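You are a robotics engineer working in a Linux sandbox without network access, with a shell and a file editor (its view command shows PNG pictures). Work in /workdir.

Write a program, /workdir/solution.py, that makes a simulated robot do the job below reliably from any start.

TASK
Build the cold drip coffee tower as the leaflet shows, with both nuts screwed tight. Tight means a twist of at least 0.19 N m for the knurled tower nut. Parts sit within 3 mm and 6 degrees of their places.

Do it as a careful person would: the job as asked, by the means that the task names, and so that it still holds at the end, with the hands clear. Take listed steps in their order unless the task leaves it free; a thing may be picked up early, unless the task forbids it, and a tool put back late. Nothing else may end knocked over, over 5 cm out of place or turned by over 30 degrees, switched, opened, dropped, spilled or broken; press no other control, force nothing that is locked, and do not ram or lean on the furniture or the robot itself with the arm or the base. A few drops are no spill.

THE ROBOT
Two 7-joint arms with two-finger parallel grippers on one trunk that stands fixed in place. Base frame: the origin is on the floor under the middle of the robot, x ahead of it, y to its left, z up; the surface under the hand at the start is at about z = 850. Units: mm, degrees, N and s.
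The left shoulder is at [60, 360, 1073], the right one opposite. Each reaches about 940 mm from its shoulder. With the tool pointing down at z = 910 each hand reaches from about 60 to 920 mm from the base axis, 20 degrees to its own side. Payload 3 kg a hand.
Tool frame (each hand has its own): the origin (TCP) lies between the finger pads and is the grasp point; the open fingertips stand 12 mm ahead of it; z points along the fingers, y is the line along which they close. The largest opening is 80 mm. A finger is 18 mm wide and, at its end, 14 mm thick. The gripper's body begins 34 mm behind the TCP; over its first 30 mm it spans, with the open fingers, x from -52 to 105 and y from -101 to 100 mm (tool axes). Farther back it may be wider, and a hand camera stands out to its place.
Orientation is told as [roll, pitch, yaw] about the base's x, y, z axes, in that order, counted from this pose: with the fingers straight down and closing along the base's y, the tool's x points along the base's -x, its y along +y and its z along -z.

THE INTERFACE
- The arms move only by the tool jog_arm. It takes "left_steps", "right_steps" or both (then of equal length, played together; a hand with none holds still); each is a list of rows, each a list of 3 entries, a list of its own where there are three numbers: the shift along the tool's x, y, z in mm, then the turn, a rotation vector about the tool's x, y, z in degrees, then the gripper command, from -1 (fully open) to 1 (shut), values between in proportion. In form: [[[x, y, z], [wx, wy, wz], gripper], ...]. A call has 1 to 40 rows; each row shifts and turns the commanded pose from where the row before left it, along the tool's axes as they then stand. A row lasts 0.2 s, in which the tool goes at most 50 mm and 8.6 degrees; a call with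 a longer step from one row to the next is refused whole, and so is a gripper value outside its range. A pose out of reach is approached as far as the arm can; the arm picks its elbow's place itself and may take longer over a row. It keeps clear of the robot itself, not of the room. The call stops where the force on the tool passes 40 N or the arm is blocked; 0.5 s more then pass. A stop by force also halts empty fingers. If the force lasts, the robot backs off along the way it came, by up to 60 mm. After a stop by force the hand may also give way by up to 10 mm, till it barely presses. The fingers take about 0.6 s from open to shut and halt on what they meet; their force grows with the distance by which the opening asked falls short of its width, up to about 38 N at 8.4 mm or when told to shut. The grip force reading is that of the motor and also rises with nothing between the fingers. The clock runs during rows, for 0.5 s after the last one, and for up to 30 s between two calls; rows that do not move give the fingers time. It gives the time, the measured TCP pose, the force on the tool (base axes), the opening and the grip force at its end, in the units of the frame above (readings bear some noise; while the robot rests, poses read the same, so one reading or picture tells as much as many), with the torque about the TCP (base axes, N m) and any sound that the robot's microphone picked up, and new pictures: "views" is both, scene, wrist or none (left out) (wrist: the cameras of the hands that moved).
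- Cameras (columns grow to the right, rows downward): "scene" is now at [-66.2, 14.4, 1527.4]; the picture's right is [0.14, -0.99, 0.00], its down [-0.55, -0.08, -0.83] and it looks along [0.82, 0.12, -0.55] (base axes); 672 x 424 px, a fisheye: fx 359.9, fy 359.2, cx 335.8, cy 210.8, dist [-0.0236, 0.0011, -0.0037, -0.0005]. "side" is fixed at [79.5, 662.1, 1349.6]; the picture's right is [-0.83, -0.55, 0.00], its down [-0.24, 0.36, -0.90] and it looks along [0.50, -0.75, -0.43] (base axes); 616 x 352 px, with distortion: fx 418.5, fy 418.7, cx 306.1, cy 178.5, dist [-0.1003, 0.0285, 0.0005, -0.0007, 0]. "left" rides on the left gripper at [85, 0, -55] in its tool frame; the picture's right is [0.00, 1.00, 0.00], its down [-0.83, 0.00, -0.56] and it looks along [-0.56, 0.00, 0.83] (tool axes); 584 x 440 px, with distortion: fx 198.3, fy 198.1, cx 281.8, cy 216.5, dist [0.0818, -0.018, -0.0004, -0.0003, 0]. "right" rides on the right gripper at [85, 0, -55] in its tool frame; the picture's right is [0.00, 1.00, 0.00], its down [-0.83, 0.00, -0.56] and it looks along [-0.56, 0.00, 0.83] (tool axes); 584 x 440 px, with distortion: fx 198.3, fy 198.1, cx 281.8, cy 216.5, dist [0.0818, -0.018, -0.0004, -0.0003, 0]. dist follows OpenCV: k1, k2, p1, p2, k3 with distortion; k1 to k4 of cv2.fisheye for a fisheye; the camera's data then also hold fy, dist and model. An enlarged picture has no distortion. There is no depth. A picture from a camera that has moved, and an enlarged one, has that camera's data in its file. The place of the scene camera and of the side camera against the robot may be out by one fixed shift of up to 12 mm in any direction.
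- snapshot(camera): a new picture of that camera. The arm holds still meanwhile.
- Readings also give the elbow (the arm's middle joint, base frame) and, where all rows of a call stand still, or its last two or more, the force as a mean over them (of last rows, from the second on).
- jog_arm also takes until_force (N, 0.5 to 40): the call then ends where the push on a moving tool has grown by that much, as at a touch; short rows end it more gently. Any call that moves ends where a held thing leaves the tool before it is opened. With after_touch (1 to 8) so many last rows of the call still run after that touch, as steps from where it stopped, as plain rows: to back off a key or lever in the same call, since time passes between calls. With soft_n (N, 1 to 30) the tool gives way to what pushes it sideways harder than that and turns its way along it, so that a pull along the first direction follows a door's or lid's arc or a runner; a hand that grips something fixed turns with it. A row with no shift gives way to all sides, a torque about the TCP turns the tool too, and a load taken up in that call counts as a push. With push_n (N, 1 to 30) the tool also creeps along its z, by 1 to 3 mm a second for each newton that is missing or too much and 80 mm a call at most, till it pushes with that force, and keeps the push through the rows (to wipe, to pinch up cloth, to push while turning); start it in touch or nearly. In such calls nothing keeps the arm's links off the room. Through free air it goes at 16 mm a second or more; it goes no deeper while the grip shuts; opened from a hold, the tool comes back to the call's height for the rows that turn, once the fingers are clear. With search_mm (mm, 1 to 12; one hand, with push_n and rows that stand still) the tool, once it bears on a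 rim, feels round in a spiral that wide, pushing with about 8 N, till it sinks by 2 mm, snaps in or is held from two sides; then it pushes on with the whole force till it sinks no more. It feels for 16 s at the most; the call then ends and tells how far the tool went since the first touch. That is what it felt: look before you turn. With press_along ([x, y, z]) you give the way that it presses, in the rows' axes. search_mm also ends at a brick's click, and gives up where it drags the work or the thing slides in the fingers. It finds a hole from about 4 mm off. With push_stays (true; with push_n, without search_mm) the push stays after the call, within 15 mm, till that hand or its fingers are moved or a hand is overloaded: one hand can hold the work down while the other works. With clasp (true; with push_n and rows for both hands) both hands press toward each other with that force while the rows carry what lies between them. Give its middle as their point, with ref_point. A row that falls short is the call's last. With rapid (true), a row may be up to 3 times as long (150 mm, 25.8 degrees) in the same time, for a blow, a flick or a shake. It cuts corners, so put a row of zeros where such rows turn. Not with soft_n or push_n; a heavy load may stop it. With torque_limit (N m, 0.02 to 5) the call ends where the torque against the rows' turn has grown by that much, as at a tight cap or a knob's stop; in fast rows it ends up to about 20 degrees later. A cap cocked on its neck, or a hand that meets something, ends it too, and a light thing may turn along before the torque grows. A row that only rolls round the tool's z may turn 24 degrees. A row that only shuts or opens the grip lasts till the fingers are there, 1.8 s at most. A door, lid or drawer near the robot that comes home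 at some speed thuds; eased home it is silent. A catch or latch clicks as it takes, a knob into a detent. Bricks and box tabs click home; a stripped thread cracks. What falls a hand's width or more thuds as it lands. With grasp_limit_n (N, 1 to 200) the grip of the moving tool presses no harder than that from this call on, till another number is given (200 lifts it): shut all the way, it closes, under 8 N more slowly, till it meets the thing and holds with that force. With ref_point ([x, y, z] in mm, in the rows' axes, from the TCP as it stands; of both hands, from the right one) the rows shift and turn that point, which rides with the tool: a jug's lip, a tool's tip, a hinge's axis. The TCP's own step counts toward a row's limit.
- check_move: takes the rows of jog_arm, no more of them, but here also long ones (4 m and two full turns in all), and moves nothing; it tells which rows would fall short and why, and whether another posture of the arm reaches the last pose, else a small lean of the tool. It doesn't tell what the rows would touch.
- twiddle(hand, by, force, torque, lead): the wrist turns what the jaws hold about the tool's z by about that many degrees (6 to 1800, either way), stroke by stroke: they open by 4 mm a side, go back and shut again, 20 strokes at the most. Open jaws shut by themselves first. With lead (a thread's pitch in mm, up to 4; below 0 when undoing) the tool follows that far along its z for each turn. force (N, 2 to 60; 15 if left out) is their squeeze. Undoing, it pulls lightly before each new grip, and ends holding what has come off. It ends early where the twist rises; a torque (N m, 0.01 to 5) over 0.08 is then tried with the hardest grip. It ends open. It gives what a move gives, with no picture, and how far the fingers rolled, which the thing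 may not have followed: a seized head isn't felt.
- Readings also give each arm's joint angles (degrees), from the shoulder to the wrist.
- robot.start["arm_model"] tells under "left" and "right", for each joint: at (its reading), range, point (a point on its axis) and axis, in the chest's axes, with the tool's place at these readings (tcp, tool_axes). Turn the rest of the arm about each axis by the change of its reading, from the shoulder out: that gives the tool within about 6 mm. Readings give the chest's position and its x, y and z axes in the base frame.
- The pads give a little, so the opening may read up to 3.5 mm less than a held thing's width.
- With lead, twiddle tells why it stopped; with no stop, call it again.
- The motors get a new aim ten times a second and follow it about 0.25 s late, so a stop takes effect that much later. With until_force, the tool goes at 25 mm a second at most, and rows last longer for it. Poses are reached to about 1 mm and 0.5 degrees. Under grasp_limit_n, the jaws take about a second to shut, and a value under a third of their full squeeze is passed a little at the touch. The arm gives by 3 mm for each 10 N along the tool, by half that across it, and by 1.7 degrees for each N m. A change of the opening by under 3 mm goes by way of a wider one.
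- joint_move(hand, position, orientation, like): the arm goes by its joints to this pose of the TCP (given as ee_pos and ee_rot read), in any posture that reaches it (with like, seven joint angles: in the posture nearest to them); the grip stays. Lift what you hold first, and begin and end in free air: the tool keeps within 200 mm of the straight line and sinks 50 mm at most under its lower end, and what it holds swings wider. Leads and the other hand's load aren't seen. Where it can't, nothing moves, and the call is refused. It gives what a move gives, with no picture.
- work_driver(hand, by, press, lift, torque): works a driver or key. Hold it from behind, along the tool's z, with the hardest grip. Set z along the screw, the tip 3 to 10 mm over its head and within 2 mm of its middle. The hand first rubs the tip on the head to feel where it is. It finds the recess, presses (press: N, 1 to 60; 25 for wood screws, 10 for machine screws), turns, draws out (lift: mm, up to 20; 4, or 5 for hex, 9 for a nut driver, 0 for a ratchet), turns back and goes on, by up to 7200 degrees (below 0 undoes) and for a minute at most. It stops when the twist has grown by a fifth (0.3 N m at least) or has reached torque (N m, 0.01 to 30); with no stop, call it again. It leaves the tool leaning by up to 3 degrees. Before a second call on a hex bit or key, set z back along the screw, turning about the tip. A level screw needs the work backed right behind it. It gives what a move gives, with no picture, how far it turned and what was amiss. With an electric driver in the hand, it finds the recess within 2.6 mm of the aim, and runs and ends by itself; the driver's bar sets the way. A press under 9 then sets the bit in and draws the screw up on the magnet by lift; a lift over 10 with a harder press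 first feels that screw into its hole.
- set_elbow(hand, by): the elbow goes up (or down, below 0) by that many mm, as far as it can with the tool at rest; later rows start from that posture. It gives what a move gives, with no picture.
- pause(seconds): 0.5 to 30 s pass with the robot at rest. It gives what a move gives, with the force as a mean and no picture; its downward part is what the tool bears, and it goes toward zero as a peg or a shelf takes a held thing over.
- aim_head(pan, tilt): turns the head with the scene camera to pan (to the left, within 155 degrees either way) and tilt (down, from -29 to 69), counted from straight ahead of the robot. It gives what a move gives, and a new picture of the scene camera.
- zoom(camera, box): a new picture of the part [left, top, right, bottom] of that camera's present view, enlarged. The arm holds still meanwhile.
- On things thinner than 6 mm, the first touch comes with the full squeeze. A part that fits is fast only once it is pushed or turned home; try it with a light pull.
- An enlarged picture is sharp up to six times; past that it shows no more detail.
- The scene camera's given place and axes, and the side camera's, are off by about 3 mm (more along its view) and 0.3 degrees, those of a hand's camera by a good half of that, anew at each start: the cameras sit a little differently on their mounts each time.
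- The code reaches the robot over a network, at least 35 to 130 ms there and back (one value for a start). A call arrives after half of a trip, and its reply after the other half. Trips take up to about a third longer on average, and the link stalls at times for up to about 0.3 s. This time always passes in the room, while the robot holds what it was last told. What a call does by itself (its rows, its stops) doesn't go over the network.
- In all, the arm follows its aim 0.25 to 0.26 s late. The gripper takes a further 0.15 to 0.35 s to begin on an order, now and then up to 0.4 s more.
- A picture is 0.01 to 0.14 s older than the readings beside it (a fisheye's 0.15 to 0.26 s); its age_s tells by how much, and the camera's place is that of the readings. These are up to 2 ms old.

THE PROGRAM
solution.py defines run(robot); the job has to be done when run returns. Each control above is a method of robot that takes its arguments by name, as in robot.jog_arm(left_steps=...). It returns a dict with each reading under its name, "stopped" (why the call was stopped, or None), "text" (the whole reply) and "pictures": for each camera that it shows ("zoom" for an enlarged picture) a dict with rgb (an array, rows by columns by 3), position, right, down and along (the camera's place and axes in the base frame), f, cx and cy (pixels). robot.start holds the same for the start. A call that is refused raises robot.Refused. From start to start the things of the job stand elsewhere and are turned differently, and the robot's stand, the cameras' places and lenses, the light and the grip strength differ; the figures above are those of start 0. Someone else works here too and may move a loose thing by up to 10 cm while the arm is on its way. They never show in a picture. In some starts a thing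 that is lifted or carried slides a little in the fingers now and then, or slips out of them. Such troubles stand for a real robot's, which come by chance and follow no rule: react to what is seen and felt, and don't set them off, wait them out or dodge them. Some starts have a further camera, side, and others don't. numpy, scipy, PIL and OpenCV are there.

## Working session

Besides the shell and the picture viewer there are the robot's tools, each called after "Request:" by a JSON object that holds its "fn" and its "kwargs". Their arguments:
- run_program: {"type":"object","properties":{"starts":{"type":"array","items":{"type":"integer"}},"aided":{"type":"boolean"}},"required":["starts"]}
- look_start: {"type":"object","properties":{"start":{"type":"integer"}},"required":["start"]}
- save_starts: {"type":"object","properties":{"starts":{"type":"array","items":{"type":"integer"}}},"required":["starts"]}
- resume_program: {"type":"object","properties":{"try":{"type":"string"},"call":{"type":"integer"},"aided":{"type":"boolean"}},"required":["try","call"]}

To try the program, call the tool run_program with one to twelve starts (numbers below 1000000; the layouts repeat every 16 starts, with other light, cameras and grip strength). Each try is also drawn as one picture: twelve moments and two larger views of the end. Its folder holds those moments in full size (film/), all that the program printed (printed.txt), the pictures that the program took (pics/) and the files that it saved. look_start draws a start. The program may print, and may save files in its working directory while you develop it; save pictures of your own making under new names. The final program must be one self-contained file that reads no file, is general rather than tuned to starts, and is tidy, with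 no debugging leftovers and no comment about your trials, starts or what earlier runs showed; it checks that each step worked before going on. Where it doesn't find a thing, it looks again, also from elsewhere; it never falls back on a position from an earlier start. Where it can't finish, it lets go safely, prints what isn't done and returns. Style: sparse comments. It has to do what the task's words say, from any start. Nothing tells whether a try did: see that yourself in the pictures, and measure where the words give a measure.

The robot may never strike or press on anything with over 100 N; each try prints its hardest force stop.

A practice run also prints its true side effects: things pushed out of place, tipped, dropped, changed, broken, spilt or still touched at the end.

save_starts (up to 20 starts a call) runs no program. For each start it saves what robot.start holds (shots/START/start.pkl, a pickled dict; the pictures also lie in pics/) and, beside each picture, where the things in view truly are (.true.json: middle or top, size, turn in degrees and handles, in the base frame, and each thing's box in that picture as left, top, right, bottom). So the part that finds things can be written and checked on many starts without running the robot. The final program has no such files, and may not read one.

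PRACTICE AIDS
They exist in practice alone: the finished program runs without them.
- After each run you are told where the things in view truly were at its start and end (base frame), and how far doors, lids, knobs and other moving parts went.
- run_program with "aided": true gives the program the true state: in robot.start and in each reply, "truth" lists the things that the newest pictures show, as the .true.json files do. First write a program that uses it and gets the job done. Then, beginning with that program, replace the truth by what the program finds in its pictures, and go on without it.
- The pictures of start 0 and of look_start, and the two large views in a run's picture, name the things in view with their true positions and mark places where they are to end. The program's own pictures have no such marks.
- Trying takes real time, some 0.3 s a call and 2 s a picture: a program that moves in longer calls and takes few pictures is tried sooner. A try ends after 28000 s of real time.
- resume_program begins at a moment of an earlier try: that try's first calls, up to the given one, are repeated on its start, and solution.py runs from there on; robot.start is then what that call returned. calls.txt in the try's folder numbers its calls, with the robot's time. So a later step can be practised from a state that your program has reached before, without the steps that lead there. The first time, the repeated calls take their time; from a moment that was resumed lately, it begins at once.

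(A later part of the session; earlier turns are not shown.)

```bash
cd /workdir; cat src/45_find.py src/50_arm.py
```

```text
# ---------------------------------------------------------------- finding the parts

def ground_grid(low, high, level, grain=3):
    x, y = np.mgrid[low[0]:high[0]:grain, low[1]:high[1]:grain]
    return np.dstack([x, y, np.full(x.shape, level)]).astype(float)


def tone_map(views, tones, ground):
    """The share of the views that show one of these colours at each point."""
    votes, seen = 0, 0
    for view in views:
        shown, uv = view.sees(ground), view.project(ground)
        votes, seen = votes + shown * np.max([sample(view.tone(t), uv) for t in tones], 0), seen + shown
    return (votes / np.maximum(seen, min(2, len(views)))).astype('f')


def resting(shape, rot, point):
    """The pose with that rotation whose middle is over the point and whose lowest spot is level with it."""
    return pose(point - np.r_[apply(rot, shape.middle)[:2], apply(rot, shape.skin)[:, 2].min()]) @ rot


def sightings(shape, rots, share, ground, count):
    """Places where the colour map looks like the shape's footprint: for each, poses from likely to unlikely."""
    grain = norm(ground[1, 0] - ground[0, 0])
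    half, maps = int((shape.size + 18) / grain), []
    for rot in rots:
        mask = np.zeros((2 * half + 1,) * 2, 'f')
        mask[tuple(np.rint(apply(rot, shape.skin - shape.middle)[:, :2] / grain).astype(int).T + half)] = 1
        mask = cv2.morphologyEx(mask, cv2.MORPH_CLOSE, np.ones((3, 3)))
        around = cv2.dilate(mask, np.ones((11, 11))) - cv2.dilate(mask, np.ones((3, 3)))
        maps.append(cv2.filter2D(share ** 2, -1, mask / mask.sum() - around / around.sum()))
    maps = np.array(maps)
    best = maps.max(0)
    tops = (best == cv2.dilate(best, np.ones((11, 11)))) & (best > 0.12)
    for top in np.argwhere(tops)[np.argsort(-best[tops])[:count]]:
        window = tuple(slice(max(i - 4, 0), i + 5) for i in top)
        scores, points = maps[(..., *window)].reshape(len(rots), -1), ground[window].reshape(-1, 3)
        yield [resting(shape, rots[i], points[scores[i].argmax()]) for i in np.argsort(-scores.max(1))]


def merit(shape, T, views, screens=()):
    return edge_match(shape, T, views, screens) * np.sqrt(tone_match(shape, T, views))


def settle(shape, guesses, views, spread, screens=()):
    """The best fit that any of the guesses leads to: its merit and pose."""
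    frames = [T @ pose(shape.middle) for T in guesses]
    rough = [(*seek(shape, T, views, spread, frame, screens), frame) for T, frame in zip(guesses, frames)]
    fine = [polish(shape, T, views, spread, frame, screens, (0.8, 0.4, 0.2))
            for T, _, frame in sorted(rough, key=lambda fit: -fit[1])[:3]]
    return max(((merit(shape, T, views, screens), T) for T in fine), key=lambda fit: fit[0])


def find_knob(T, views, screens=()):
    """The valve's pose, spun to where its knob shows, and how clearly it does."""
    spins = [T @ turn(angle * Z) for angle in range(0, 360, 8)]
    screens = (*screens, (VALVE_BODY, T))
    scores = [edge_match(KNOB, S @ KNOB_PLACE, views, screens, 1) * tone_match(KNOB, S @ KNOB_PLACE, views) for S in spins]
    T = spins[np.argmax(scores)]
    knob = polish(KNOB, T @ KNOB_PLACE, views, (FIXED,) * 5 + (4,), T, screens)
    return knob @ inv(KNOB_PLACE), max(scores)


def fit_loose(kind, guesses, views, level, screens=(), slack=4):
    """The pose of a part that lies about, and how sure that is (about 1 for a clear sighting)."""
    shape = VALVE_BODY if kind.shape is VALVE else kind.shape
    tilt = 0.1 if shape is BASE else min(14, 70 * slack / shape.size)
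    spin = 1.5 * slack if kind.period == 180 else FIXED
    score, T = settle(shape, guesses, views, (slack, slack, slack, tilt, tilt, spin), screens)
    if lean(T) < 16 and not kind.period:
        flat = about(apply(T, shape.middle), align(T[:3, 2], Z)) @ T
        for height in (level, level + TRAY):
            if abs(flat[2, 3] - height) < 6:
                fit = settle(shape, [shift(z=height - flat[2, 3]) @ flat], views, (2, 2, 0.4, 0.1, 0.1, FIXED), screens)
                if fit[0] > 0.92 * score:
                    score, T = fit
    if kind.shape is VALVE and score > 0.4 * kind.usual:
        spun, clarity = find_knob(T, views, screens)
        T = spun if clarity > 0.06 else T
    return score / kind.usual, T


def candidates(kind, views, ground, count, screens=(), fallen=False):
    """Possible poses of that kind of part over the ground grid, each with how sure it is."""
    shape = VALVE_BODY if kind.shape is VALVE else kind.shape
    found = []
    for tilt in kind.leans if fallen else (0,):
        stride = 360 if tilt % 180 == 0 else 50 if shape.size < 20 or tilt < 30 else 20
        spins = range(0, 180, 10) if kind.period == 180 else range(0, 345, stride)
        rots = [turn(spin * Z) @ turn(tilt * Y) for spin in spins]
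        heights = apply(rots[0], shape.solids[0][0].skin)[:, 2] - apply(rots[0], shape.skin)[:, 2].min()
        foot = 0 if shape is BASE else 12 if kind.period == 180 else TRAY / 2
        share = tone_map(views, shape.tones[:2], ground + (foot + min(np.percentile(heights, 70), 25)) * Z)
        for guesses in sightings(shape, rots, share, ground + foot * Z, count):
            found.append(fit_loose(kind, guesses[:7 if tilt else 2], views, ground[0, 0, 2], screens,
                                   6 if shape.size > 40 else 4))
    return found


def overlap(a, b):
    """Whether much of either part lies within the other's bounds."""
    for one, other in ((a, b), (b, a)):
        points, (low, high) = apply(inv(one.pose), other.skin), one.kind.shape.solids[0][0].bounds
        if ((points > low - 1) & (points < high + (1, 1, 10))).all(1).mean() > 0.35:
            return True
    return False


def identify(kinds, views, ground, known, screens=()):
    """As many of the listed kinds of part as the views show, apart from the known parts."""
    offers, found = [], {}
    for fallen in (False, True):
        for kind in dict.fromkeys(kinds):
            sure = sum(part.kind is kind and score > 0.75 and lean(part.pose) < 6 for part, score in found.items())
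            if sure < kinds.count(kind):
                count = 7 if kind.shape in (NUT, COLUMN) else 4 if kind.shape.tones == ['glass'] else 3
                offers += [(score * (0.92 if fallen else 1), Part(kind, T))
                           for score, T in candidates(kind, views, ground, count, screens, fallen)]
        found = {}
        for score, part in sorted(offers, key=lambda offer: -offer[0]):
            if (score > 0.52 and sum(p.kind is part.kind for p in found) < kinds.count(part.kind)
                    and not any(overlap(part, other) for other in (*known, *found))):
                found[part] = score
    return list(found)


def name_plate_shows(T, views):
    """The most brass that any view shows where the name plate should be."""
    points = apply(T, NAME_PLATE)
    facing = [v for v in views if unit(v.eye - points[0]) @ T[:3, 1] < -0.2 and v.sees(points).mean() > 0.8]
    shares = [np.mean(sample(v.colour, v.project(points))[:, 1] > 0.45) for v in facing]
    return np.mean(shares) if shares else 0.35


class Terrain:
    """The heights of the trays, and of whatever else is on the counter but is not one of the parts."""

    def __init__(self, views, ground, parts):
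        self.ground, self.level = ground, ground[0, 0, 2]
        covered = np.zeros(ground.shape[:2], 'B')
        for part in parts:
            cv2.fillConvexPoly(covered, cv2.convexHull(self.cells(part.skin)[:, ::-1].astype(np.int32)), 1)
        self.heights = np.zeros(covered.shape, 'f')
        tray = (tone_map(views, ['tray'], ground + TRAY * Z) > 0.55).astype('B')
        tray = cv2.morphologyEx(cv2.morphologyEx(tray, cv2.MORPH_OPEN, np.ones((4, 4))), cv2.MORPH_CLOSE, np.ones((9, 9)))
        for contour in cv2.findContours(tray, cv2.RETR_EXTERNAL, cv2.CHAIN_APPROX_SIMPLE)[0]:
            if cv2.contourArea(contour) > 1500:
                box = np.rint(cv2.boxPoints(cv2.minAreaRect(contour))).astype(np.int32)
                cv2.fillConvexPoly(self.heights, box, TRAY)
                for ends in sorted(zip(box, np.roll(box, 1, 0)), key=lambda side: norm(side[0] - side[1]))[:2]:
                    cv2.line(self.heights, *ends, 2 * TRAY, 2)
        for part in parts:
            if part.kind.shape in (DARK_SHELF, PALE_SHELF):
                self.heights[tuple(self.cells(apply(part.pose, SHELF_RESTS)).T)] = part.middle[2] - self.level
        self.other, standing = np.zeros(covered.shape, 'f'), cv2.dilate(covered, np.ones((7, 7))) == 0
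        standing &= (self.heights == 0) & (cv2.blur(tone_map(views, ['sink'], ground), (15, 15)) < 0.5)
        self.bare = tone_map(views, ['counter', 'tray'], ground) > 0.25
        for height in (10, 30, 60, 100, 150):
            standing &= tone_map(views, ['counter', 'tray'], ground + 0.6 * height * Z) < 0.1
            self.other[cv2.morphologyEx(standing.astype('B'), cv2.MORPH_OPEN, np.ones((7, 7))) > 0] = height

    def cells(self, points):
        index = np.rint((points - self.ground[0, 0])[:, :2] / norm(self.ground[1, 0] - self.ground[0, 0]))
        return np.clip(index, 0, np.subtract(self.ground.shape[:2], 1)).astype(int)

    @cached_property
    def relief(self):
        return as_balls((self.ground + self.heights[..., None] * Z)[self.heights > 0])

    @cached_property
    def clutter(self):
        walls = [self.ground[(self.other >= h) & (cv2.erode(self.other, np.ones((3, 3))) < h + 15)] + h * Z
                 for h in range(10, 150, 15)]
        return as_balls(thinned(np.vstack(walls), 12))

    def free_spots(self, radius, parts, wish, count):
        """Flat, bare places with room around them, as near to the wished one as may be."""
        free = self.bare & (cv2.dilate(self.heights, np.ones((3, 3))) == self.heights)
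        free[:np.argmax(self.heights.any(1))] = False
        empty = np.ones(free.shape, 'B')
        for part in parts:
            empty[tuple(self.cells(part.skin).T)] = 0
        edge, room = (3 * cv2.distanceTransform(mask.astype('B'), cv2.DIST_L2, 5) - radius for mask in (free, empty))
        cost = np.where((edge > 12) & (room > 25), norm(self.ground[..., :2] - wish) - 4 * np.minimum(room, 70), np.inf)
        spots = []
        while len(spots) < count and np.isfinite(cost).any():
            spots.append(self.ground[index := np.unravel_index(cost.argmin(), cost.shape)] + self.heights[index] * Z)
            cost[norm(self.ground - spots[-1]) < 140] = np.inf
        return spots


# ---------------------------------------------------------------- one arm

class Arm:
    def __init__(self, robot, readings, side):
        self.robot, self.readings, self.side = robot, readings, side
        self.chain, self.lens = Chain(robot.start, side), robot.start['pictures'][side]
        self.outward = -self.chain.inward
        self.mount, self.cast = CAMERA_MOUNT, (0, 0)
        self.opening = 80
        self.load = self.hold = None  # the part in the hand, and its pose in the tool frame
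        self.home = shift(360, 480 * self.outward, 1290) @ DOWN
        self.home_joints = self.chain.postures(self.home[None], (0,))[1][0]

    @property
    def tool(self):
        angles = self.readings[self.side + '_ee_rot']
        return pose(self.readings[self.side + '_ee_pos'], Rotation.from_euler('xyz', angles, True).as_matrix()) @ DOWN

    @property
    def joints(self):
        return np.array(self.readings[self.side + '_joint angles'])

    @property
    def width(self):
        return self.readings[self.side + '_width']

    def call(self, control, **arguments):
        reply = getattr(self.robot, control)(**arguments)
        self.readings.update(reply)
        if self.load and self.opening == 0 and self.width < 4:
            raise Trouble(f'the {self.load.kind.name} slipped out of the fingers')
        return reply

    def move(self, *legs, **options):
        """Goes straight to each (pose, mm per row) in turn. Gives the reason if it was stopped."""
        poses = [self.tool]
        for goal, stride in legs:
            start = poses[-1]
            count = 1 + int(max(norm(goal[:3, 3] - start[:3, 3]) / stride, norm(rotvec(inv(start) @ goal)) / 6))
            poses += [blend(start, goal, (i + 1) / count) for i in range(count)]
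        steps = [inv(a) @ b for a, b in zip(poses, poses[1:])]
        rows = [[step[:3, 3].tolist(), rotvec(step).tolist(), 1 - self.opening / 40] for step in steps]
        for i in range(0, len(rows), 40):
            if stopped := self.call('jog_arm', **{self.side + '_steps': rows[i:i + 40]}, **options)['stopped']:
                return stopped
        return None

    def reach(self, goal, stride=25, tolerance=0.35):
        """Moves through free air until the tool is at the goal."""
        for _ in range(4):
            self.move((goal, stride))
            if norm(self.tool[:3, 3] - goal[:3, 3]) + norm(rotvec(inv(self.tool) @ goal)) < tolerance:
                break

    def rise(self, height):
        start = self.tool
        self.move((shift(z=min(height, 12)) @ start, 6), (shift(z=height) @ start, 22))

    def grip(self, opening):
        self.opening = float(np.clip(opening, 0, 80))
        self.move((self.tool, 1))

    def swing(self, goal, joints):
        angles = Rotation.from_matrix((goal @ DOWN)[:3, :3]).as_euler('xyz', True)
        reply = self.call('joint_move', hand=self.side, position=goal[:3, 3].tolist(), orientation=angles.tolist(),
                          like=joints.tolist())
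        if reply['stopped']:
            raise Trouble(f'the {self.side} arm was stopped: {reply["stopped"]}')

    def look(self, points):
        """A list with an enlarged picture of the points; empty if they are out of view."""
        lens, camera = self.lens, self.tool @ self.mount
        ahead = apply(inv(camera), points)
        xy = ahead[:, :2] / np.maximum(ahead[:, 2:], 1)
        xy /= np.maximum(1, norm(xy)[:, None] / 1.7)
        r2 = norm(xy)[:, None] ** 2
        uv = xy * (1 + lens['dist'][0] * r2 + lens['dist'][1] * r2 ** 2) * lens['f'] + (lens['cx'], lens['cy'])
        size = np.array(lens['rgb'].shape[1::-1])
        low, high = np.clip([uv.min(0), uv.max(0)], 0, size)
        if (high - low).min() < 10:
            return []
        pad = np.maximum(size / 6 - (high - low), 0) / 2
        box = np.clip([low - pad, high + pad], 0, size).ravel()
        picture = self.robot.zoom(camera=self.side, box=box.tolist())['pictures']['zoom']
        return [View(picture['rgb'], camera, picture['f'], (picture['cx'], picture['cy']), self.tool, self.width, self.cast)]

    def look_at(self, point, radius):
        return self.look(point + radius * np.vstack([circle(8), Z, -Z, circle(8)[:, [0, 2, 1]], circle(8)[:, [2, 0, 1]]]))
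```

```bash
cd /workdir; cat src/60_plan.py
```

```text
# ---------------------------------------------------------------- choosing grips and ways

SPINS = np.array([turn(angle * Z) for angle in range(0, 360, 15)])
STAND_OFF = 80
TRUNK = np.array([(-20, 0, z, 170) for z in range(700, 1700, 100)], float)


def crowding(gap, least, ample):
    """A cost that is small for an ample gap and endless below the least one."""
    return np.where(gap < least, np.inf, (ample / np.maximum(gap, least)) ** 2)


def within(balls, point, radius):
    return balls[norm(balls[:, :2] - point[:2]) < radius + balls[:, 3]]


def slant_cost(tools):
    slant = 180 - lean(tools)
    return np.where(slant > 86, np.inf, (slant / 40) ** 2)


@dataclass(eq=False)
class Target:
    """Where a part may be let go: on the tower, or, with a tilt, on a free spot."""
    pose: np.ndarray
    depth: float = 0  # how far it slides in
    fall: float = 0  # how far above its seat it is let go
    support: Part = None
    tilt: float = None
    cost: float = 0

    def tools(self, shape, grasp):
        if self.tilt is None:
            return shift(z=self.fall) @ self.pose @ SPINS @ grasp
        return self.pose @ SPINS @ resting(shape, turn(self.tilt * grasp[:3, 1]), np.zeros(3)) @ grasp

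    def spin_costs(self, kind):
        if self.tilt is not None or not kind.period:
            return np.zeros(len(SPINS))
        return np.where(np.arange(0, 360, 15) % kind.period, 7 if kind.shape is VALVE else np.inf, 0)


@dataclass
class Grip:
    arm: Arm
    part: Part
    grasp: np.ndarray  # the tool's pose in the part's frame
    width: float
    joints: np.ndarray  # the posture at the stand-off


class Planner:
    """Judges poses and ways against the scene as it is known now."""

    def __init__(self, arms, parts, terrain, parked=False):
        self.arms, self.parts, self.terrain, self.parked = arms, parts, terrain, parked
        self.level = terrain.level if terrain else COUNTER
        self.top = max([self.level + ROD_TOP] + [p.skin[:, 2].max() for p in parts if p.seat is not None])
        self.balls, self.bulk = cache(self.balls), cache(self.bulk)

    def balls(self, *without):
        return as_balls(np.vstack([np.empty((0, 3))] + [p.skin for p in self.parts if p not in without]))

    def bulk(self, arm, without):
        """Coarse balls for all that the arm has to keep away from."""
        other = next(a for a in self.arms if a is not arm)
        tool, joints = (other.home, other.home_joints) if self.parked else (other.tool, other.joints)
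        links = [as_balls(np.linspace(a[0], b[0], 6), radius + 20) for a, b, radius in other.chain.links(joints[None])]
        return np.vstack([as_balls(thinned(self.balls(without)[:, :3], 14), 4), TRUNK, *links,
                          as_balls(apply(tool, [(10, 0, -85)]), 145)])

    def opening(self, width):
        return min(80, width + 15)

    def lift(self, part):
        """How far the part is lifted straight up."""
        on_tower = any(p.seat is not None and norm(p.skin[:, :2] - part.middle[:2]).min() < 15 for p in self.parts)
        return max(50, (self.top + 25 if on_tower else self.level + 125) - part.skin[:, 2].min())

    def hand_cost(self, tools, opening, ways, close, others):
        """The cost of the hand's clearance at each tool pose, and on the ways that start there."""
        boxes, cost, spot = hand_boxes(opening), slant_cost(tools), tools[0, :3, 3]
        extremes = np.vstack([corners(*box) for box in boxes])
        floor = (tools[:, 2, :3] @ extremes.T).min(1) + tools[:, 2, 3] - self.level
        cost += crowding(floor, 1.2, 1.2)
        relief = np.vstack([within(self.terrain.relief, spot, 70), within(self.terrain.relief, spot, 170)[::7]])
        for balls, least, ample in ((close, 0.7, 0.7), (relief, 1, 3), (within(others, spot, 330), 2.5, 8)):
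            todo = np.isfinite(cost)
            cost[todo] += crowding(np.min([hand_gap(T[todo], boxes, balls) for T in (tools, *ways)], 0), least, ample)
        todo = np.isfinite(cost)
        cost[todo] += 0.5 * np.maximum(0, 18 - hand_gap(tools[todo], boxes, within(self.terrain.clutter, spot, 330)))
        body = (tools[:, 2, :3] @ extremes[48:].T).min(1) + tools[:, 2, 3] - self.level
        return cost + crowding(body, 6, 14)

    def posture_cost(self, arm, part, cost, tools, ways):
        """Adds the cost of the best posture for each tool pose; gives also its joints at the first way's end."""
        total, joints = np.full(len(tools), np.inf), np.zeros((len(tools), 7))
        if not np.isfinite(cost).any():
            return total, joints
        index, first = arm.chain.postures(tools[np.isfinite(cost)])
        index = np.flatnonzero(np.isfinite(cost))[index]
        cost, q = cost[index], first
        for goals in (tools, *ways[::-1]):
            if not len(index):
                return total, joints
            q, reached = arm.chain.solve(first, goals[index])
            cost = cost + np.where(reached, 0, np.inf) + crowding(arm.chain.slack(q), 8, 12)
            cost += crowding(arm.chain.arm_gap(q, self.bulk(arm, part), self.level + 20), 8, 18)
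            good = np.isfinite(cost)
            index, first, q, cost = index[good], first[good], q[good], cost[good]
        cost += np.abs(q - arm.joints).max(1) / 300 + np.abs(q[:, 2]) / 150
        order = np.argsort(-cost)
        total[index[order]], joints[index[order]] = cost[order], q[order]
        return total, joints

    def pick_costs(self, arms, part, grasps, width):
        tools = part.pose @ grasps
        ways = [tools @ shift(z=-back) for back in (15, 35, 60)] + [shift(z=50) @ tools]
        cost = self.hand_cost(tools, self.opening(width), ways, as_balls(part.skin), self.balls(part))
        todo = np.isfinite(cost)
        cost[todo] += crowding(hand_gap(tools[todo], hand_boxes(width + 3), as_balls(part.skin)), 0.9, 0)
        if part.kind.period == 180:
            cost += crowding(np.abs(grasps[:, 1, 1]), 0.75, 0)
        ways = [tools @ shift(z=-STAND_OFF), shift(z=self.lift(part)) @ tools]
        return [self.posture_cost(arm, part, cost, tools, ways) for arm in arms]

    def entry(self, target):
        """How far above the target a part arrives."""
        return self.top + 28 - target.pose[2, 3] - target.fall if target.tilt is None else 120

    def place_costs(self, arms, part, grasp, width, target):
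        tools = target.tools(part.kind.shape, grasp)
        close = [target.support] if target.support and target.support.kind.shape is not BASE else []
        cost = self.hand_cost(tools, self.opening(width) - 6, [shift(z=40) @ tools],
                              as_balls(close[0].skin if close else np.empty((0, 3))), self.balls(part, *close))
        sight = apply(grasp, CAMERA_MOUNT[:3, 3])
        cost += target.cost + (max(0, 35 - np.degrees(np.arccos(unit(sight)[2]))) / 12) ** 2 * (target.tilt is None)
        return [self.posture_cost(arm, part, cost, tools, [shift(z=self.entry(target)) @ tools]) for arm in arms]

    def best_grip(self, parts, targets):
        """The cheapest way to take one of the parts such that it can be let go at one of the targets."""
        kind, choices = parts[0].kind, []
        for part, (rank, (width, height)), pitch in itertools.product(parts, enumerate(kind.grips), range(-165, 181, 15)):
            spin = heading(part.pose[2, :3]) if lean(part.pose) > 8 else 0
            grasp = turn(spin * Z) @ shift(z=height) @ turn(pitch * Y) @ DOWN @ shift(z=-3)
            pick = cache(lambda p=part, g=grasp, w=width: self.pick_costs(self.arms, p, SPINS @ g, w))
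            least = 0.5 * rank + slant_cost(part.pose @ SPINS @ grasp).min()
            choices += [(least + t.cost + slant_cost(t.tools(kind.shape, grasp))[0], rank, part, grasp, width, pick, t)
                        for t in targets if np.isfinite(least) and not (pitch and kind.shape is NUT and t.tilt is None)]
        best, grip, index = np.inf, None, np.arange(len(SPINS))
        for least, rank, part, grasp, width, pick, target in sorted(choices, key=lambda choice: choice[0]):
            if least + 2.5 >= best:
                break
            able = [(arm, *found) for arm, found in zip(self.arms, pick()) if np.isfinite(found[0]).any()]
            places = self.place_costs([arm for arm, *_ in able], part, grasp, width, target) if able else []
            for (arm, cost, joints), (onward, _) in zip(able, places):
                cost = cost + 0.5 * rank + (onward + target.spin_costs(kind)[index - index[:, None]]).min(1)
                if cost.min() < best:
                    best, grip = cost.min(), Grip(arm, part, SPINS[cost.argmin()] @ grasp, width, joints[cost.argmin()])
        return grip

    def best_release(self, arm, width, targets):
        """For the part in the hand: the best target, the tool's pose there and the posture above it."""
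        best, grasp = (np.inf,), inv(arm.hold)
        for target in targets:
            cost, joints = self.place_costs([arm], arm.load, grasp, width, target)[0]
            cost += target.spin_costs(arm.load.kind)
            if cost.min() < best[0]:
                best = cost.min(), target, target.tools(arm.load.kind.shape, grasp)[cost.argmin()], joints[cost.argmin()]
        return best[1:]

    def clearance(self, arm, q):
        """The least gap round the arm, the hand and its load in each posture."""
        balls, tools = self.bulk(arm, arm.load), arm.chain.forward(q)[0]
        gap = np.minimum(hand_gap(tools, hand_boxes(arm.width), balls), arm.chain.arm_gap(q, balls, self.level + 20))
        points = corners((-50, -100, -50), (110, 100, -34)) if not arm.load else apply(
            arm.hold, thinned(arm.load.kind.shape.skin, 12))
        points = np.vstack([points, 12 * Z]) @ tools[:, :3, :3].transpose(0, 2, 1) + tools[:, None, :3, 3]
        if arm.load:
            distance, nearest = cKDTree(balls[:, :3]).query(points)
            gap = np.minimum(gap, (distance - balls[nearest, 3]).min(1))
        return np.minimum(gap, points[..., 2].min(1) - self.level - 30)

    def route(self, arm, goal):
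        """Postures to pass through on the way to the goal posture."""
        def above(q):
            T = arm.chain.forward(q[None])[0][0]
            inward = unit((arm.chain.points[0] - T[:3, 3]) * (1, 1, 0))
            poses = [pose(inward * back + Z * max(30, self.top + up - T[2, 3])) @ T
                     for up, back in ((60, 0), (150, 0), (150, 90), (200, 180))]
            found, reached = arm.chain.solve(np.tile(q, (len(poses), 1)), np.array(poses), 25)
            return [()] + [(tuple(v),) for v in found[reached & (arm.chain.slack(found) > 5)]]

        @cache
        def shortfall(a, b):
            q = np.linspace(a, b, 3 + int(np.abs(np.subtract(a, b)).max() / 3))
            tools = arm.chain.forward(q)[0]
            away = norm(tools[:, None, :3, 3] - ends[:, :3, 3])
            lack = np.minimum(35, (gaps - 2 + 0.12 * away).min(1)) - self.clearance(arm, q)
            low = np.minimum(self.level + 230, (ends[:, 2, 3] - 10 + 0.3 * (away - 60)).min(1)) - tools[:, 2, 3]
            far = tools[:, 0, 3] - max(680, ends[:, 0, 3].max() + 30)
            return max(0, lack.max(), low.max() / 4, far.max() / 4)

        both = np.array([arm.joints, goal])
        ends, gaps = arm.chain.forward(both)[0], self.clearance(arm, both)
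        routes = [(tuple(both[0]), *a, *home, *b, tuple(both[1]))
                  for a, home, b in itertools.product(above(both[0]), [(), (tuple(arm.home_joints),)], above(both[1]))]
        best = np.inf, None
        for route in sorted(routes, key=lambda r: np.abs(np.diff(r, axis=0)).max(1).sum() + 30 * len(r)):
            best = min(best, (max(map(shortfall, route, route[1:])), route))
            if best[0] == 0:
                break
        if best[0] > 15:
            raise Trouble(f'there is no free way for the {arm.side} arm')
        return np.array(best[1])

    def travel(self, arm, goal, joints):
        route = self.route(arm, joints)
        stops = np.vstack([np.linspace(a, b, 2 + int(np.abs(b - a)[:6].max() / 70))[1:] for a, b in zip(route, route[1:])])
        for q, T in zip(stops, [*arm.chain.forward(stops)[0][:-1], goal]):
            arm.swing(T, q)

    def vantages(self, arm, point, distance, count, spread):
        """Free poses and postures from which the camera sees the point, as different as the spread asks."""
        tools = []
        for yaw, bearing, height in itertools.product(range(0, 360, 40), range(90, 271, 45), (55, 75)):
            out = apply(turn(bearing * Z) @ turn(-height * Y), X)
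            rot = turn(yaw * Z) @ DOWN
            rot = align(apply(rot, unit((-0.35, 0, 1))), -out) @ rot
            tools.append(pose(point + distance * out / out[2] ** 0.7) @ rot @ pose(-arm.mount[:3, 3]))
        index, q = arm.chain.postures(np.array(tools), (0, 45))
        tools = np.array(tools)[index]
        good = (lean(tools) > 130) & (tools[:, 0, 3] < 800)
        good[good] = self.clearance(arm, q[good]) > 35 if good.any() else False
        tools, q, chosen = tools[good], q[good], []
        looks = np.hstack([2 * unit((tools @ arm.mount)[:, :3, 3] - point), spread * tools[:, :3, 0]])
        for _ in range(min(count, len(q))):
            novelty = norm(looks[:, None] - looks[chosen]).min(1, initial=9)
            chosen.append(np.argmax(novelty - np.abs(q - arm.joints)[:, :6].max(1) / 150
                                    - np.abs(q - arm.joints)[:, 6] / 600))
        return [(tools[i], q[i]) for i in sorted(chosen, key=lambda i: q[i, 6])]
```

```bash
cd /workdir; cat src/70_job.py
```

```text
# ---------------------------------------------------------------- the job

@dataclass(eq=False)
class Step:
    name: str
    support: str
    place: tuple  # in the support's frame
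    depth: float
    falls: tuple = (0,)


STEPS = (Step('carafe', 'base', (0, 0, DECK), 8),
         Step('funnel', 'carafe', (0, 0, 66), 6),
         *(Step('column', 'base', (x, 0, DECK), ROD_TOP - DECK, (0, 15, 35)) for x in (ROD_X, -ROD_X)),
         Step('dark shelf', 'base', (0, 0, DECK + 100), ROD_TOP - DECK - 100),
         Step('grounds glass', 'dark shelf', (0, 0, 0), 10),
         Step('filter', 'grounds glass', (0, 0, 14), 58, (21, 25, 29)),  # the fingers don't fit into the glass
         Step('spreader', 'grounds glass', (0, 0, 66), 6),
         *(Step('column', 'base', (x, 0, DECK + 110), ROD_TOP - DECK - 110, (0, 10)) for x in (ROD_X, -ROD_X)),
         Step('pale shelf', 'base', (0, 0, DECK + 210), ROD_TOP - DECK - 210),
         *(Step('nut', 'base', (x, 0, DECK + 220), ROD_TOP - DECK - 220) for x in (ROD_X, -ROD_X)),
         Step('valve', 'pale shelf', (0, 0, -14.5), 24.5),
         Step('bung', 'valve', (0, 0, 34.5), 13.5),
         Step('tank', 'bung', (0, 0, 0), 13.5),
         Step('lid', 'tank', (0, 0, 85), 7))


def differ(A, B, shape):
    """By how many mm and degrees two poses of a shape differ."""
    return norm(apply(A, shape.middle) - apply(B, shape.middle)), norm(rotvec(inv(A) @ B))


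class Job:
    def __init__(self, robot):
        self.robot, readings = robot, dict(robot.start)
        self.arms = [Arm(robot, readings, side) for side in ('left', 'right')]
        self.parts, self.built, self.terrain, self.base = [], {}, None, None

    def planner(self):
        return Planner(self.arms, self.parts, self.terrain)

    @property
    def loose(self):
        return [p for p in self.parts if p.seat is None and p.kind.grips]

    @property
    def tower(self):
        return Shape(*(s for p in self.parts if p.seat is not None for s in p.kind.shape.placed(p.seat)))

    def set_tower(self, T):
        for part in self.parts:
            if part.seat is not None:
                part.pose = T @ part.seat

    def screens(self, part):
        return [(p.kind.shape, p.pose) for p in self.parts if p is not part and norm((p.middle - part.middle)[:2]) < 200]

    def park(self, arm):
        if np.abs(arm.joints - arm.home_joints).max() > 10:
            self.planner().travel(arm, arm.home, arm.home_joints)

    def take_over(self, arm):
        self.park(next(a for a in self.arms if a is not arm))

    # ------------------------------------------------------------ looking round

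    def survey(self, arm, offset=(0, 0)):
        """Top views of this arm's side of the counter."""
        self.take_over(arm)
        views = []
        for x, y, z, pitch in ((440, 400, 1250, 0), (440, 80, 1250, 0), (640, 230, 1215, 4)):
            planner, y = self.planner(), (y + offset[1]) * arm.outward
            goals = np.array([shift(x + offset[0] - back, y, z + back / 2) @ turn(pitch * Y) @ DOWN for back in (0, 60, 140)])
            index, q = arm.chain.postures(goals, (0,))
            for i in np.flatnonzero(planner.clearance(arm, q) > 30)[:1]:
                planner.travel(arm, goals[index[i]], q[i])
                tiles = [view for near, far in ((260, 600), (590, 1100)) for side in range(-560, 560, 280)
                         if abs(side + 140 - y) < 400
                         for view in arm.look(corners((near, side - 5, COUNTER), (far, side + 285, COUNTER)))]
                views.append(top_view(tiles, COUNTER))
        return views

    def calibrate(self, arm, earlier):
        """Finds how the camera sits on the hand, from pictures of the base taken from several sides."""
        self.take_over(arm)
        planner, views = self.planner(), []
        for goal, joints in planner.vantages(arm, self.base.pose[:3, 3], 430, 6, 1):
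            try:
                planner.travel(arm, goal, joints)
            except self.robot.Refused:
                continue
            views += arm.look(apply(self.base.pose, corners((-100, -65, 0), (100, 65, 60))))
            if len(views) in (1, 5):
                views += arm.look(apply(self.base.pose, corners((-75, -20, 150), (75, 20, ROD_TOP + 10))))
        if len(views) < 4:
            raise Trouble('the base cannot be seen from enough sides')
        twist, spread = np.zeros(12), np.array([2, 2, 2, 0.2, 0.2, 0.2, 4, 4, 3, 0.05, 0.05, 2])
        for reach in (3, 2.5, 2, 1.2, 0.7, 0.4, 0.25, 0.2, 0.2):
            mount, T = nudged(arm.mount, arm.mount, twist[:6]), nudged(self.base.pose, self.base.pose, twist[6:])
            for view in views:
                view.camera = view.tool @ mount
            lines = outlines(BASE, T, views, 4)
            twist += pull(lines, [np.dstack([-o.flow(o.view.camera), o.flow(T)]) for o in lines], reach, spread, twist)
        if edge_match(BASE, T, views) < 0.45:
            raise Trouble('the base is not where it was first seen')
        for view in earlier:
            view.camera = view.tool @ mount @ inv(view.tool @ arm.mount) @ view.camera
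        arm.mount, self.base.pose = mount, T
        return views

    def prepare(self):
        for arm in self.arms:
            arm.rise(max(1, 1240 - arm.tool[2, 3]))
        surveys = [self.survey(arm) for arm in self.arms]
        for arm, views in zip(self.arms, surveys):
            arm.cast = counter_cast(views)
            for view in views:
                view.cast = arm.cast
        views = sum(surveys, [])
        found = candidates(KINDS['base'], views, ground_grid(*WORK_AREA, COUNTER), 4)
        if not found:
            raise Trouble('the base is not in sight')
        self.base = Part(KINDS['base'], max(found, key=lambda fit: fit[0])[1], np.eye(4))
        self.parts = [self.base]
        close = sum((self.calibrate(arm, earlier) for arm, earlier in zip(self.arms[::-1], surveys[::-1])), [])
        self.base.pose = max(self.base.pose, self.base.pose @ turn(180 * Z), key=lambda T: name_plate_shows(T, views + close))
        ground = ground_grid(*WORK_AREA, self.base.pose[2, 3])
        self.parts += identify([KINDS['holder']] + [KINDS[step.name] for step in STEPS], views, ground, self.parts,
                               [(BASE, self.base.pose)])
        self.terrain = Terrain(views, ground, self.parts)

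    def search_near(self, arm, part):
        """Looks for a part around where it was. Gives whether it is there."""
        planner, views, point = self.planner(), [], np.r_[part.middle[:2], self.terrain.level]
        for goal, joints in planner.vantages(arm, point, 340, 3, 0.3):
            planner.travel(arm, goal, joints)
            views += arm.look(point + corners((-150, -150, 0), (150, 150, 40)))
        self.parts.remove(part)
        ground = ground_grid(point - 190, point + 190, point[2])
        found = identify([part.kind], views, ground, self.parts, self.screens(part)) if views else []
        self.parts += found
        return bool(found)

    def search_all(self, attempt):
        offset = 45 * circle(5)[2 * attempt % 5]
        views = sum((self.survey(arm, offset) for arm in self.arms), [])
        fixed = [p for p in self.parts if p not in self.loose]
        self.parts = fixed + identify([KINDS[step.name] for step in STEPS if step not in self.built], views,
                                      self.terrain.ground, fixed, [(self.tower, self.base.pose)])

    # ------------------------------------------------------------ taking a part

    def seats(self, step):
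        support = next(p for p in self.parts if p.seat is not None and p.kind.name == step.support)
        T = pose(apply(support.pose, step.place), self.base.pose[:3, :3])
        return [Target(T, step.depth, fall, support, cost=(fall - step.falls[0]) / 5) for fall in step.falls]

    def rests(self, part):
        """Places to put a part down, to take it again in a better way or with the other hand."""
        shape = part.kind.shape
        tilts = {53: 0, 131: 25} if shape is VALVE else {0: 0, 90: 25} if shape.height > 45 else {0: 0, 30: 5}
        if shape in (FUNNEL, SPREADER, LID):
            tilts[45] = 8
        spots = self.terrain.free_spots(shape.radius, [p for p in self.parts if p is not part], (540, 0), 2)
        return [Target(pose(spot), tilt=side, cost=cost + norm(spot[:2] - (540, 0)) / 100)
                for spot in spots for tilt, cost in tilts.items() for side in {tilt, -tilt}]

    def observe(self, arm, part, views):
        """Adds a close picture of the part to the views and fits it anew. Gives whether it is still there."""
        views += arm.look_at(part.middle, part.kind.shape.size + 12)
        guesses = [part.pose]
        if lean(part.pose) > 3:
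            guesses += [about(part.middle, turn(12 * part.pose[:3, :3] @ axis)) @ part.pose for axis in circle(4)]
        score, T = fit_loose(part.kind, guesses, views, self.terrain.level, self.screens(part), 2)
        if score < 0.5 or merit(part.kind.shape, T, views[-1:], self.screens(part)) < 0.35 * part.kind.usual:
            return False
        part.pose = T
        return True

    def choose_grip(self, step):
        parts = [p for p in self.loose if p.kind.name == step.name]
        for part in parts:
            if part.kind.reversible and lean(part.pose) > 100:
                part.pose = part.pose @ about(part.kind.shape.middle, turn(180 * X))
        planner = Planner(self.arms, self.parts, self.terrain, parked=True)
        grip = planner.best_grip(parts, self.seats(step)) or planner.best_grip(parts, self.rests(parts[0]))
        if not grip:
            raise Trouble(f'the {step.name} cannot be gripped where it lies')
        return grip

    def pick(self, grip):
        """Gives whether the part is in the hand; if not, what is known of its place has changed."""
        arm, part, shape = grip.arm, grip.part, grip.part.kind.shape
        self.take_over(arm)
        planner, planned, views = self.planner(), part.pose, []
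        planner.travel(arm, part.pose @ grip.grasp @ shift(z=-STAND_OFF), grip.joints)
        arm.opening, stand_off = planner.opening(grip.width), arm.tool
        for back in (36, 0):
            if not self.observe(arm, part, views):
                arm.move((stand_off, 20))
                self.search_near(arm, part)
                return False
            distance, angle = differ(planned, part.pose, shape)
            if distance > 5 or angle > 8:
                arm.move((stand_off, 20))
                return False
            goal = part.pose @ grip.grasp @ shift(z=-back)
            arm.move((goal @ shift(z=-28), 5), (goal @ shift(z=-5), 5), (goal, 2), until_force=4)
            if norm(arm.tool[:3, 3] - goal[:3, 3]) > 3.5:
                arm.move((stand_off, 10))
                raise Trouble(f'the hand met something on its way to the {part.kind.name}')
        arm.grip(0)
        if not -4 < arm.width - grip.width < 2:
            arm.grip(planner.opening(grip.width))
            arm.move((stand_off, 10))
            raise Trouble(f'the fingers missed the {part.kind.name}')
        hold = inv(arm.tool) @ part.pose
        pinch = apply(hold, apply(grip.grasp, 3 * Z))
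        arm.load, arm.hold = part, shift(y=-pinch[1]) @ about(pinch, align(hold[:3, 2], hold[:3, 2] * (1, 0, 1))) @ hold
        arm.rise(planner.lift(part))
        return True

    # ------------------------------------------------------------ building it in

    def refit_tower(self, arm, views):
        tower, screens = self.tower, [(arm.load.kind.shape, arm.tool @ arm.hold)] if arm.load else []
        spread = (1.5, 1.5, 0.5, 0.08, 0.08, 1)
        self.set_tower(polish(tower, self.base.pose, views, spread, None, screens, (2, 1.2, 0.7, 0.4, 0.2)))

    def refit_hold(self, arm, views):
        """Measures how the part sits between the pads, where it can only slide and swivel."""
        kind, frame, T = arm.load.kind, arm.tool @ shift(z=3), arm.tool @ arm.hold
        spin = 1 if kind.period else 0.15
        kept = polish(kind.shape, T, views, (0.5, 0.15, 0.5, 0.3, 0.7, spin), frame, (), (0.8, 0.4, 0.2, 0.1))
        spread = (4, 0.2, 4, 0.4, 7, 2 * spin)
        slid = polish(kind.shape, seek(kind.shape, T, views, spread, frame, tries=1500)[0], views, spread, frame, (),
                      (0.8, 0.4, 0.2, 0.1))
        fits = [edge_match(kind.shape, T, views, slack=0.15) for T in (kept, slid)]
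        arm.hold = inv(arm.tool) @ (slid if fits[1] > 1.2 * fits[0] else kept)

    def carry(self, arm, step, width):
        """Brings the part over its seat, or else over a free spot. Gives that target and the tool's pose at it."""
        part = arm.load
        for _ in range(3):
            planner, before = self.planner(), arm.hold
            found = planner.best_release(arm, width, self.seats(step)) or planner.best_release(arm, width, self.rests(part))
            if not found:
                raise Trouble(f'there is no way to put the {part.kind.name} down')
            target, tool, joints = found
            planner.travel(arm, shift(z=planner.entry(target)) @ tool, joints)
            self.refit_hold(arm, arm.look_at(apply(arm.tool @ arm.hold, part.kind.shape.middle), part.kind.shape.size + 12))
            if target.tilt is None:
                self.refit_tower(arm, arm.look(self.base.skin))
            distance, angle = differ(before, arm.hold, part.kind.shape)
            if distance < 2.5 and angle < 4:
                break
        return target, tool

    def seated_tool(self, arm, target):
        """The tool pose nearest to the present one that seats the held part."""
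        now = arm.tool @ arm.hold
        rot = align(now[:3, 2], target.pose[:3, 2]) @ now
        if period := arm.load.kind.period:
            miss = wrap(heading(target.pose[:3, 0]) - heading(rot[:3, 0]), period)
            rot = turn(miss * (abs(miss) < 12) * target.pose[:3, 2]) @ rot
        return pose(target.pose[:3, 3], rot[:3, :3]) @ inv(arm.hold)

    def insert(self, arm, step, target):
        """Lowers the held part onto its seat."""
        shape, depth, fall = arm.load.kind.shape, target.depth, target.fall
        for attempt in range(4):
            goal = self.seated_tool(arm, self.seats(step)[0])
            if attempt == 0:
                arm.move((shift(z=max(depth + 9, arm.tool[2, 3] - goal[2, 3] - 10)) @ goal, 20),
                         (shift(z=depth + 9) @ goal, 40), until_force=5)
            arm.reach(shift(z=depth + 9) @ goal, 10, 1.5)
            mouth = self.seats(step)[0].pose[:3, 3] + depth * Z
            views = arm.look(self.base.skin) + arm.look_at(mouth + 8 * Z, shape.radius + 14)
            self.refit_hold(arm, views + (arm.look(apply(arm.tool @ arm.hold, shape.skin)) if shape.height > 40 else []))
            self.refit_tower(arm, views)
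            goal = self.seated_tool(arm, self.seats(step)[0])
            arm.reach(shift(z=depth + 3) @ goal, 3)
            end = fall if fall else -1.5
            heights = [(depth - 5, 1), (fall + 4, 40), (end, 1)] if depth - fall > 14 else [(end, 1)]
            arm.move(*[(shift(z=height) @ goal, stride) for height, stride in heights], until_force=5)
            left = arm.tool[2, 3] - goal[2, 3] - fall
            if left < 1.5 or shape is NUT and left < depth - 1:
                return
            if attempt and left + fall > depth - 5:
                arm.move(*[(arm.tool, 1)] * 5, push_n=6, search_mm=3, press_along=(-arm.tool[2, :3]).tolist())
                goal = pose(np.r_[arm.tool[:2, 3], goal[2, 3]], goal[:3, :3])
                arm.move((shift(z=fall + 4) @ goal, 40), (shift(z=end) @ goal, 1), until_force=6)
                if arm.tool[2, 3] - goal[2, 3] - fall < 1.5:
                    return
        raise Trouble(f'the {step.name} does not go onto its seat')

    def screw(self, arm):
        for _ in range(6):
            reply = arm.call('twiddle', hand=arm.side, by=1800, force=15, torque=0.3, lead=1.25)
            if reply['stopped']:
                return

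    def release(self, arm, width):
        part, arm.load = arm.load, None
        part.pose = arm.tool @ arm.hold
        arm.grip(width + 9)
        return part

    def inspect(self, arm, step, part):
        """Whether the part sits where it belongs; it is then taken as built in."""
        shape, goal = part.kind.shape, self.seats(step)[0].pose
        views = arm.look(self.base.skin) + arm.look_at(part.middle, shape.size + 10)
        self.refit_tower(arm, views)
        goal = self.seats(step)[0].pose
        part.pose = polish(shape, goal, views, (0.7, 0.7, 0.3, 0.1, 0.1, FIXED), None, self.screens(part), (1, 0.6, 0.3, 0.2))
        part.seat = inv(self.base.pose) @ part.pose
        return True

    def fit_in(self, step):
        """One go at a step. Gives whether it is done."""
        grip = self.choose_grip(step)
        if not self.pick(grip):
            return False
        arm = grip.arm
        target, tool = self.carry(arm, step, grip.width)
        above = arm.tool[2, 3]
        if target.tilt is not None:
            arm.move((shift(z=8) @ tool, 40), (shift(z=-5) @ tool, 1), until_force=3)
            self.release(arm, grip.width + 10)
            arm.rise(above - arm.tool[2, 3])
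            return False
        self.insert(arm, step, target)
        if step.name == 'nut':
            self.screw(arm)
        part = self.release(arm, grip.width)
        arm.rise(35)
        done = self.inspect(arm, step, part)
        arm.rise(max(15, above - arm.tool[2, 3]))
        if done:
            self.built[step] = part
        return done

    def build(self):
        self.prepare()
        for step in STEPS:
            for attempt in range(8):
                if not any(p.kind.name == step.name for p in self.loose):
                    self.search_all(attempt)
                elif self.fit_in(step):
                    break
            else:
                raise Trouble(f'the {step.name} could not be built in')
        for arm in self.arms:
            self.park(arm)


def run(robot):
    Job(robot).build()
```

```bash
cd /workdir; cat dev/off.py dev/t9.py dev/t10.py dev/both.sh dev/sheet.py; ls runs/009_start1; ls keep
```

```text
import glob,pickle,time,sys
for f in sorted(glob.glob('/workdir/src/*.py')): exec(compile(open(f).read(),f,'exec'))
def cam_of(p): return pose(p['position'],Rotation.from_matrix(np.transpose([p['right'],p['down'],p['along']])).as_matrix())
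def mkview(l,cast=(0,0)):
    p=l['pic']; return View(cv2.imdecode(p['rgb'],1),l['tool']@CAMERA_MOUNT,p['f'],(p['cx'],p['cy']),l['tool'],80,cast)
def survey(s):
    d=pickle.load(open(f'/workdir/data/c{s}.pkl','rb')); V=[]; d['cast']={}
    for h in('left','right'):
        v=[top_view([mkview(l) for l in d['log'] if l['hand']==h and l['tag']==f'survey{k}'],850) for k in range(3)]
        d['cast'][h]=c=counter_cast(v)
        for x in v: x.cast=c
        V+=v
    return d,V
SH={'tower base':BASE,'glass carafe':CARAFE,'carafe funnel':FUNNEL,'brass column':COLUMN,'dark shelf':DARK_SHELF,'pale shelf':PALE_SHELF,'grounds glass':GLASS,'filter disc':FILTER,'drip spreader':SPREADER,'drip valve':VALVE,'tank bung':BUNG,'water tank':TANK,'tank lid':LID}
def truth_pose(t): return shift(t['centre'][0],t['centre'][1],t['foot_top_z'][0])@turn([0,0,t['yaw']])@(shift(0,7.5) if 'valve' in t['name'] else np.eye(4))
def draw(view,items,crop=None,size=300,gain=1.5,step=2):
    im=np.clip(view.rgb*float(gain),0,255).astype('B')
    if crop is None: k=size/im.shape[1]; o=np.zeros(2); hh=int(im.shape[0]*k)
    else:
        r=crop[1]*view.scale(crop[0]); o=view.project(crop[0])-r; k=size/2/r; hh=size
    im=cv2.warpAffine(im,np.array([[k,0,-o[0]*k],[0,k,-o[1]*k]]),(size,hh),flags=cv2.INTER_CUBIC)
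    for sh,T in items:
        L=Outline(sh,T,view,step)
        for p,s in zip((L.uv-o)*k,L.support()): cv2.circle(im,(int(p[0]*8),int(p[1]*8)),7,(0,255,0) if s>.3 else (255,0,0),-1,cv2.LINE_AA,3)
    return im
def grid(ims,cols,out='/workdir/pics/s.png'):
    h=max(i.shape[0] for i in ims); w=max(i.shape[1] for i in ims); W=np.zeros((-(-len(ims)//cols)*h,cols*w,3),'B')
    for k,i in enumerate(ims): W[k//cols*h:k//cols*h+i.shape[0],k%cols*w:k%cols*w+i.shape[1]]=i
    cv2.imwrite(out,W[...,::-1])
np.set_printoptions(suppress=True,linewidth=200,precision=2)
LAY=(0,1,2,3,4,5,6,7,8,9,10,12,13)
def cached(s):
    V,t=pickle.load(open(f'/tmp/v{s}.pkl','rb')); return [View(v[0].astype('f'),*v[1:]) for v in V],t
PAL=dict(black=(0,0,0),steel=(0,0,255),cream=(255,255,255),glass=(0,255,0),walnut=(120,60,20),beech=(255,160,120),brass=(255,220,0),red=(255,0,0),tray=(0,160,200))
def tones_pic(v):
    im=np.full(v.rgb.shape,128,'B')
    for t,c in PAL.items(): im[v.tone(t)>0]=c
    return im
def seen_in(name,minscale=1.4,maxtilt=0):
    cal=pickle.load(open('/workdir/data/cal.pkl','rb')); G=[]
    for s in LAY:
        d=pickle.load(open(f'/workdir/data/c{s}.pkl','rb'))
        for t in [t for t in d['truth'] if t['name']==name and t['tilt']<=maxtilt][:1]:
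            T=truth_pose(t); V=[]
            for l in d['log']:
                p=l['pic']; C=l['tool']@CAMERA_MOUNT; C=nudged(C,C,cal[s,l['hand']]); v=View(None,C,p['f'],(p['cx'],p['cy']),l['tool'],80,(0,0))
                uv=v.project(apply(T,SH[name].skin))
                if (uv>0).all() and (uv<(584,443)).all() and v.scale(T[:3,3])>minscale: v.rgb=cv2.imdecode(p['rgb'],1); V.append(v)
            if V: G.append(dict(V=V,T=T))
    return G
exec(open('/workdir/dev/off.py').read())
cv2.setNumThreads(1)
NM={'tower base':'base','glass carafe':'carafe','carafe funnel':'funnel','brass column':'column','filter disc':'filter','drip spreader':'spreader','drip valve':'valve','tank bung':'bung','water tank':'tank','tank lid':'lid'}
for s in map(int,sys.argv[1].split(',')):
    V,tr=cached(s); t0=time.time(); g=ground_grid((270,-620),(1020,620),850)
    sc,B=max(candidates(KINDS['base'],V,g,3),key=lambda f:f[0]); base=Part(KINDS['base'],B)
    ks=[k for n,k in KINDS.items() if n!='base']+[KINDS['nut']]+[KINDS['column']]*3
    P=identify(ks,V,g,[base],[(BASE,B)]); t1=time.time(); o=[]
    for t in tr:
        n=NM.get(t['name'],t['name']); c=[p for p in P+[base] if p.kind.name==n]
        if not c: o.append('MISSING '+n); continue
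        mid=lambda p:p.middle-(7.5*p.pose[:3,1] if n=='valve' else 0)
        p=min(c,key=lambda p:norm(mid(p)-t['centre'])); e=norm(mid(p)-t['centre'])
        if e>2.3 or abs(lean(p.pose)-t['tilt'])>3: o.append(f"{n} {e:.1f} {lean(p.pose):.0f}/{t['tilt']}")
    G=Terrain(V,g,P+[base])
    print(s,len(P),f'{t1-t0:.0f}s {time.time()-t1:.0f}s',o,[(p.kind.name[0],*p.middle.round().astype(int).tolist(),round(lean(p.pose))) for p in P if p.kind.name in('nut','holder')],flush=True)
    im=np.dstack([np.where(G.other>0,80+G.other,0),G.heights*12,G.bare*70]).astype('B')
    for p in P+[base]: im[tuple(G.cells(p.skin).T)]=255
    cv2.imwrite(f'/tmp/g{s:02d}.png',im[::-1,::-1,::-1])
    pickle.dump(([(p.kind.name,p.pose) for p in P],B,vars(G)),open(f'/tmp/w{s}.pkl','wb'))
exec(open('/workdir/dev/off.py').read())
cv2.setNumThreads(1)
class Fake:
    class Refused(Exception): pass
def setq(arm,q):
    T=arm.chain.forward(q[None])[0][0]; arm.readings.update({arm.side+'_joint angles':q,arm.side+'_ee_pos':T[:3,3],arm.side+'_ee_rot':Rotation.from_matrix((T@DOWN)[:3,:3]).as_euler('xyz',True)})
N=[0]
def swing(a,T,q): setq(a,q); N[0]+=1
Arm.swing=swing
def jog(a,T): setq(a,a.chain.solve(a.joints[None],T[None],30)[0][0])
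for s in map(int,sys.argv[1].split(',')):
    r=Fake(); r.start=pickle.load(open(f'shots/{s}/start.pkl','rb')); J=Job(r); t0=time.time()
    P,B,G=pickle.load(open(f'/tmp/w{s}.pkl','rb')); J.terrain=Terrain.__new__(Terrain); vars(J.terrain).update(G)
    J.base=Part(KINDS['base'],B,np.eye(4)); J.parts=[J.base]+[Part(KINDS[n],T) for n,T in P]
    for a in J.arms: setq(a,a.home_joints)
    o=[]
    for st in STEPS:
      for k in range(3):
        try:
            if not any(p.kind.name==st.name for p in J.loose): J.parts.append(Part(KINDS[st.name],shift(600,400,850)))
            g=J.choose_grip(st); a=g.arm; p=g.part; J.take_over(a); pl=J.planner(); N[0]=0
            T=p.pose@g.grasp; pl.travel(a,T@shift(z=-80),g.joints); jog(a,T); jog(a,shift(z=pl.lift(p))@T)
            a.load,a.hold=p,inv(g.grasp); a.readings[a.side+'_width']=g.width; pl=J.planner()
            tg,tool,q=pl.best_release(a,g.width,J.seats(st)) or pl.best_release(a,g.width,J.rests(p))
            pl.travel(a,shift(z=pl.entry(tg))@tool,q); p.pose=tool@a.hold; a.load=None
            o.append(f"{st.name[:3]}:{a.side[0]}{180-lean(T):.0f}/{180-lean(tool):.0f}"+(f'f{tg.fall}' if tg.fall else '')+(f'REST{tg.tilt}' if tg.tilt is not None else '')+(f'#{N[0]}' if N[0]>5 else ''))
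            if tg.tilt is None: p.seat=inv(B)@p.pose; break
        except Trouble as e:
            o.append(f'{st.name[:3]}:FAIL({str(e)[-18:]})'); p=next(p for p in J.loose if p.kind.name==st.name); p.pose=J.seats(st)[0].pose; p.seat=inv(B)@p.pose
            for a in J.arms: a.load=None; setq(a,a.home_joints)
            break
      else: p.pose=J.seats(st)[0].pose; p.seat=inv(B)@p.pose
    print(s,f'{time.time()-t0:.0f}s',*o,flush=True)
export OMP_NUM_THREADS=1 OPENBLAS_NUM_THREADS=1; f=$1; shift
python3 $f 0,1,2,3,4,5,6 "$@" > /tmp/a 2>&1 & python3 $f 7,8,9,10,12,13 "$@" > /tmp/b 2>&1; wait; cat /tmp/a /tmp/b
import sys
from PIL import Image, ImageDraw
def sheet(files,out,cols=3,size=500,gain=1.4):
    rows=(len(files)+cols-1)//cols
    ims=[Image.open(f).convert('RGB') for f in files]
    hh=max(int(m.height*size/max(m.size)) for m in ims)
    W=Image.new('RGB',(cols*size,rows*hh))
    for i,(f,m) in enumerate(zip(files,ims)):
        k=size/max(m.size); m=m.resize((int(m.width*k),int(m.height*k)),Image.LANCZOS).point(lambda v:min(255,int(v*gain)))
        ImageDraw.Draw(m).text((2,2),f.split('/')[-1][:-4],fill=(255,255,0))
        W.paste(m,((i%cols)*size,(i//cols)*hh))
    W.save(out)
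if __name__=='__main__':
    sheet(sys.argv[4:],sys.argv[1],int(sys.argv[2]),int(sys.argv[3]))
calls.txt
film.png
printed.txt
solution.py
004
005
006_start0
006_start11
```

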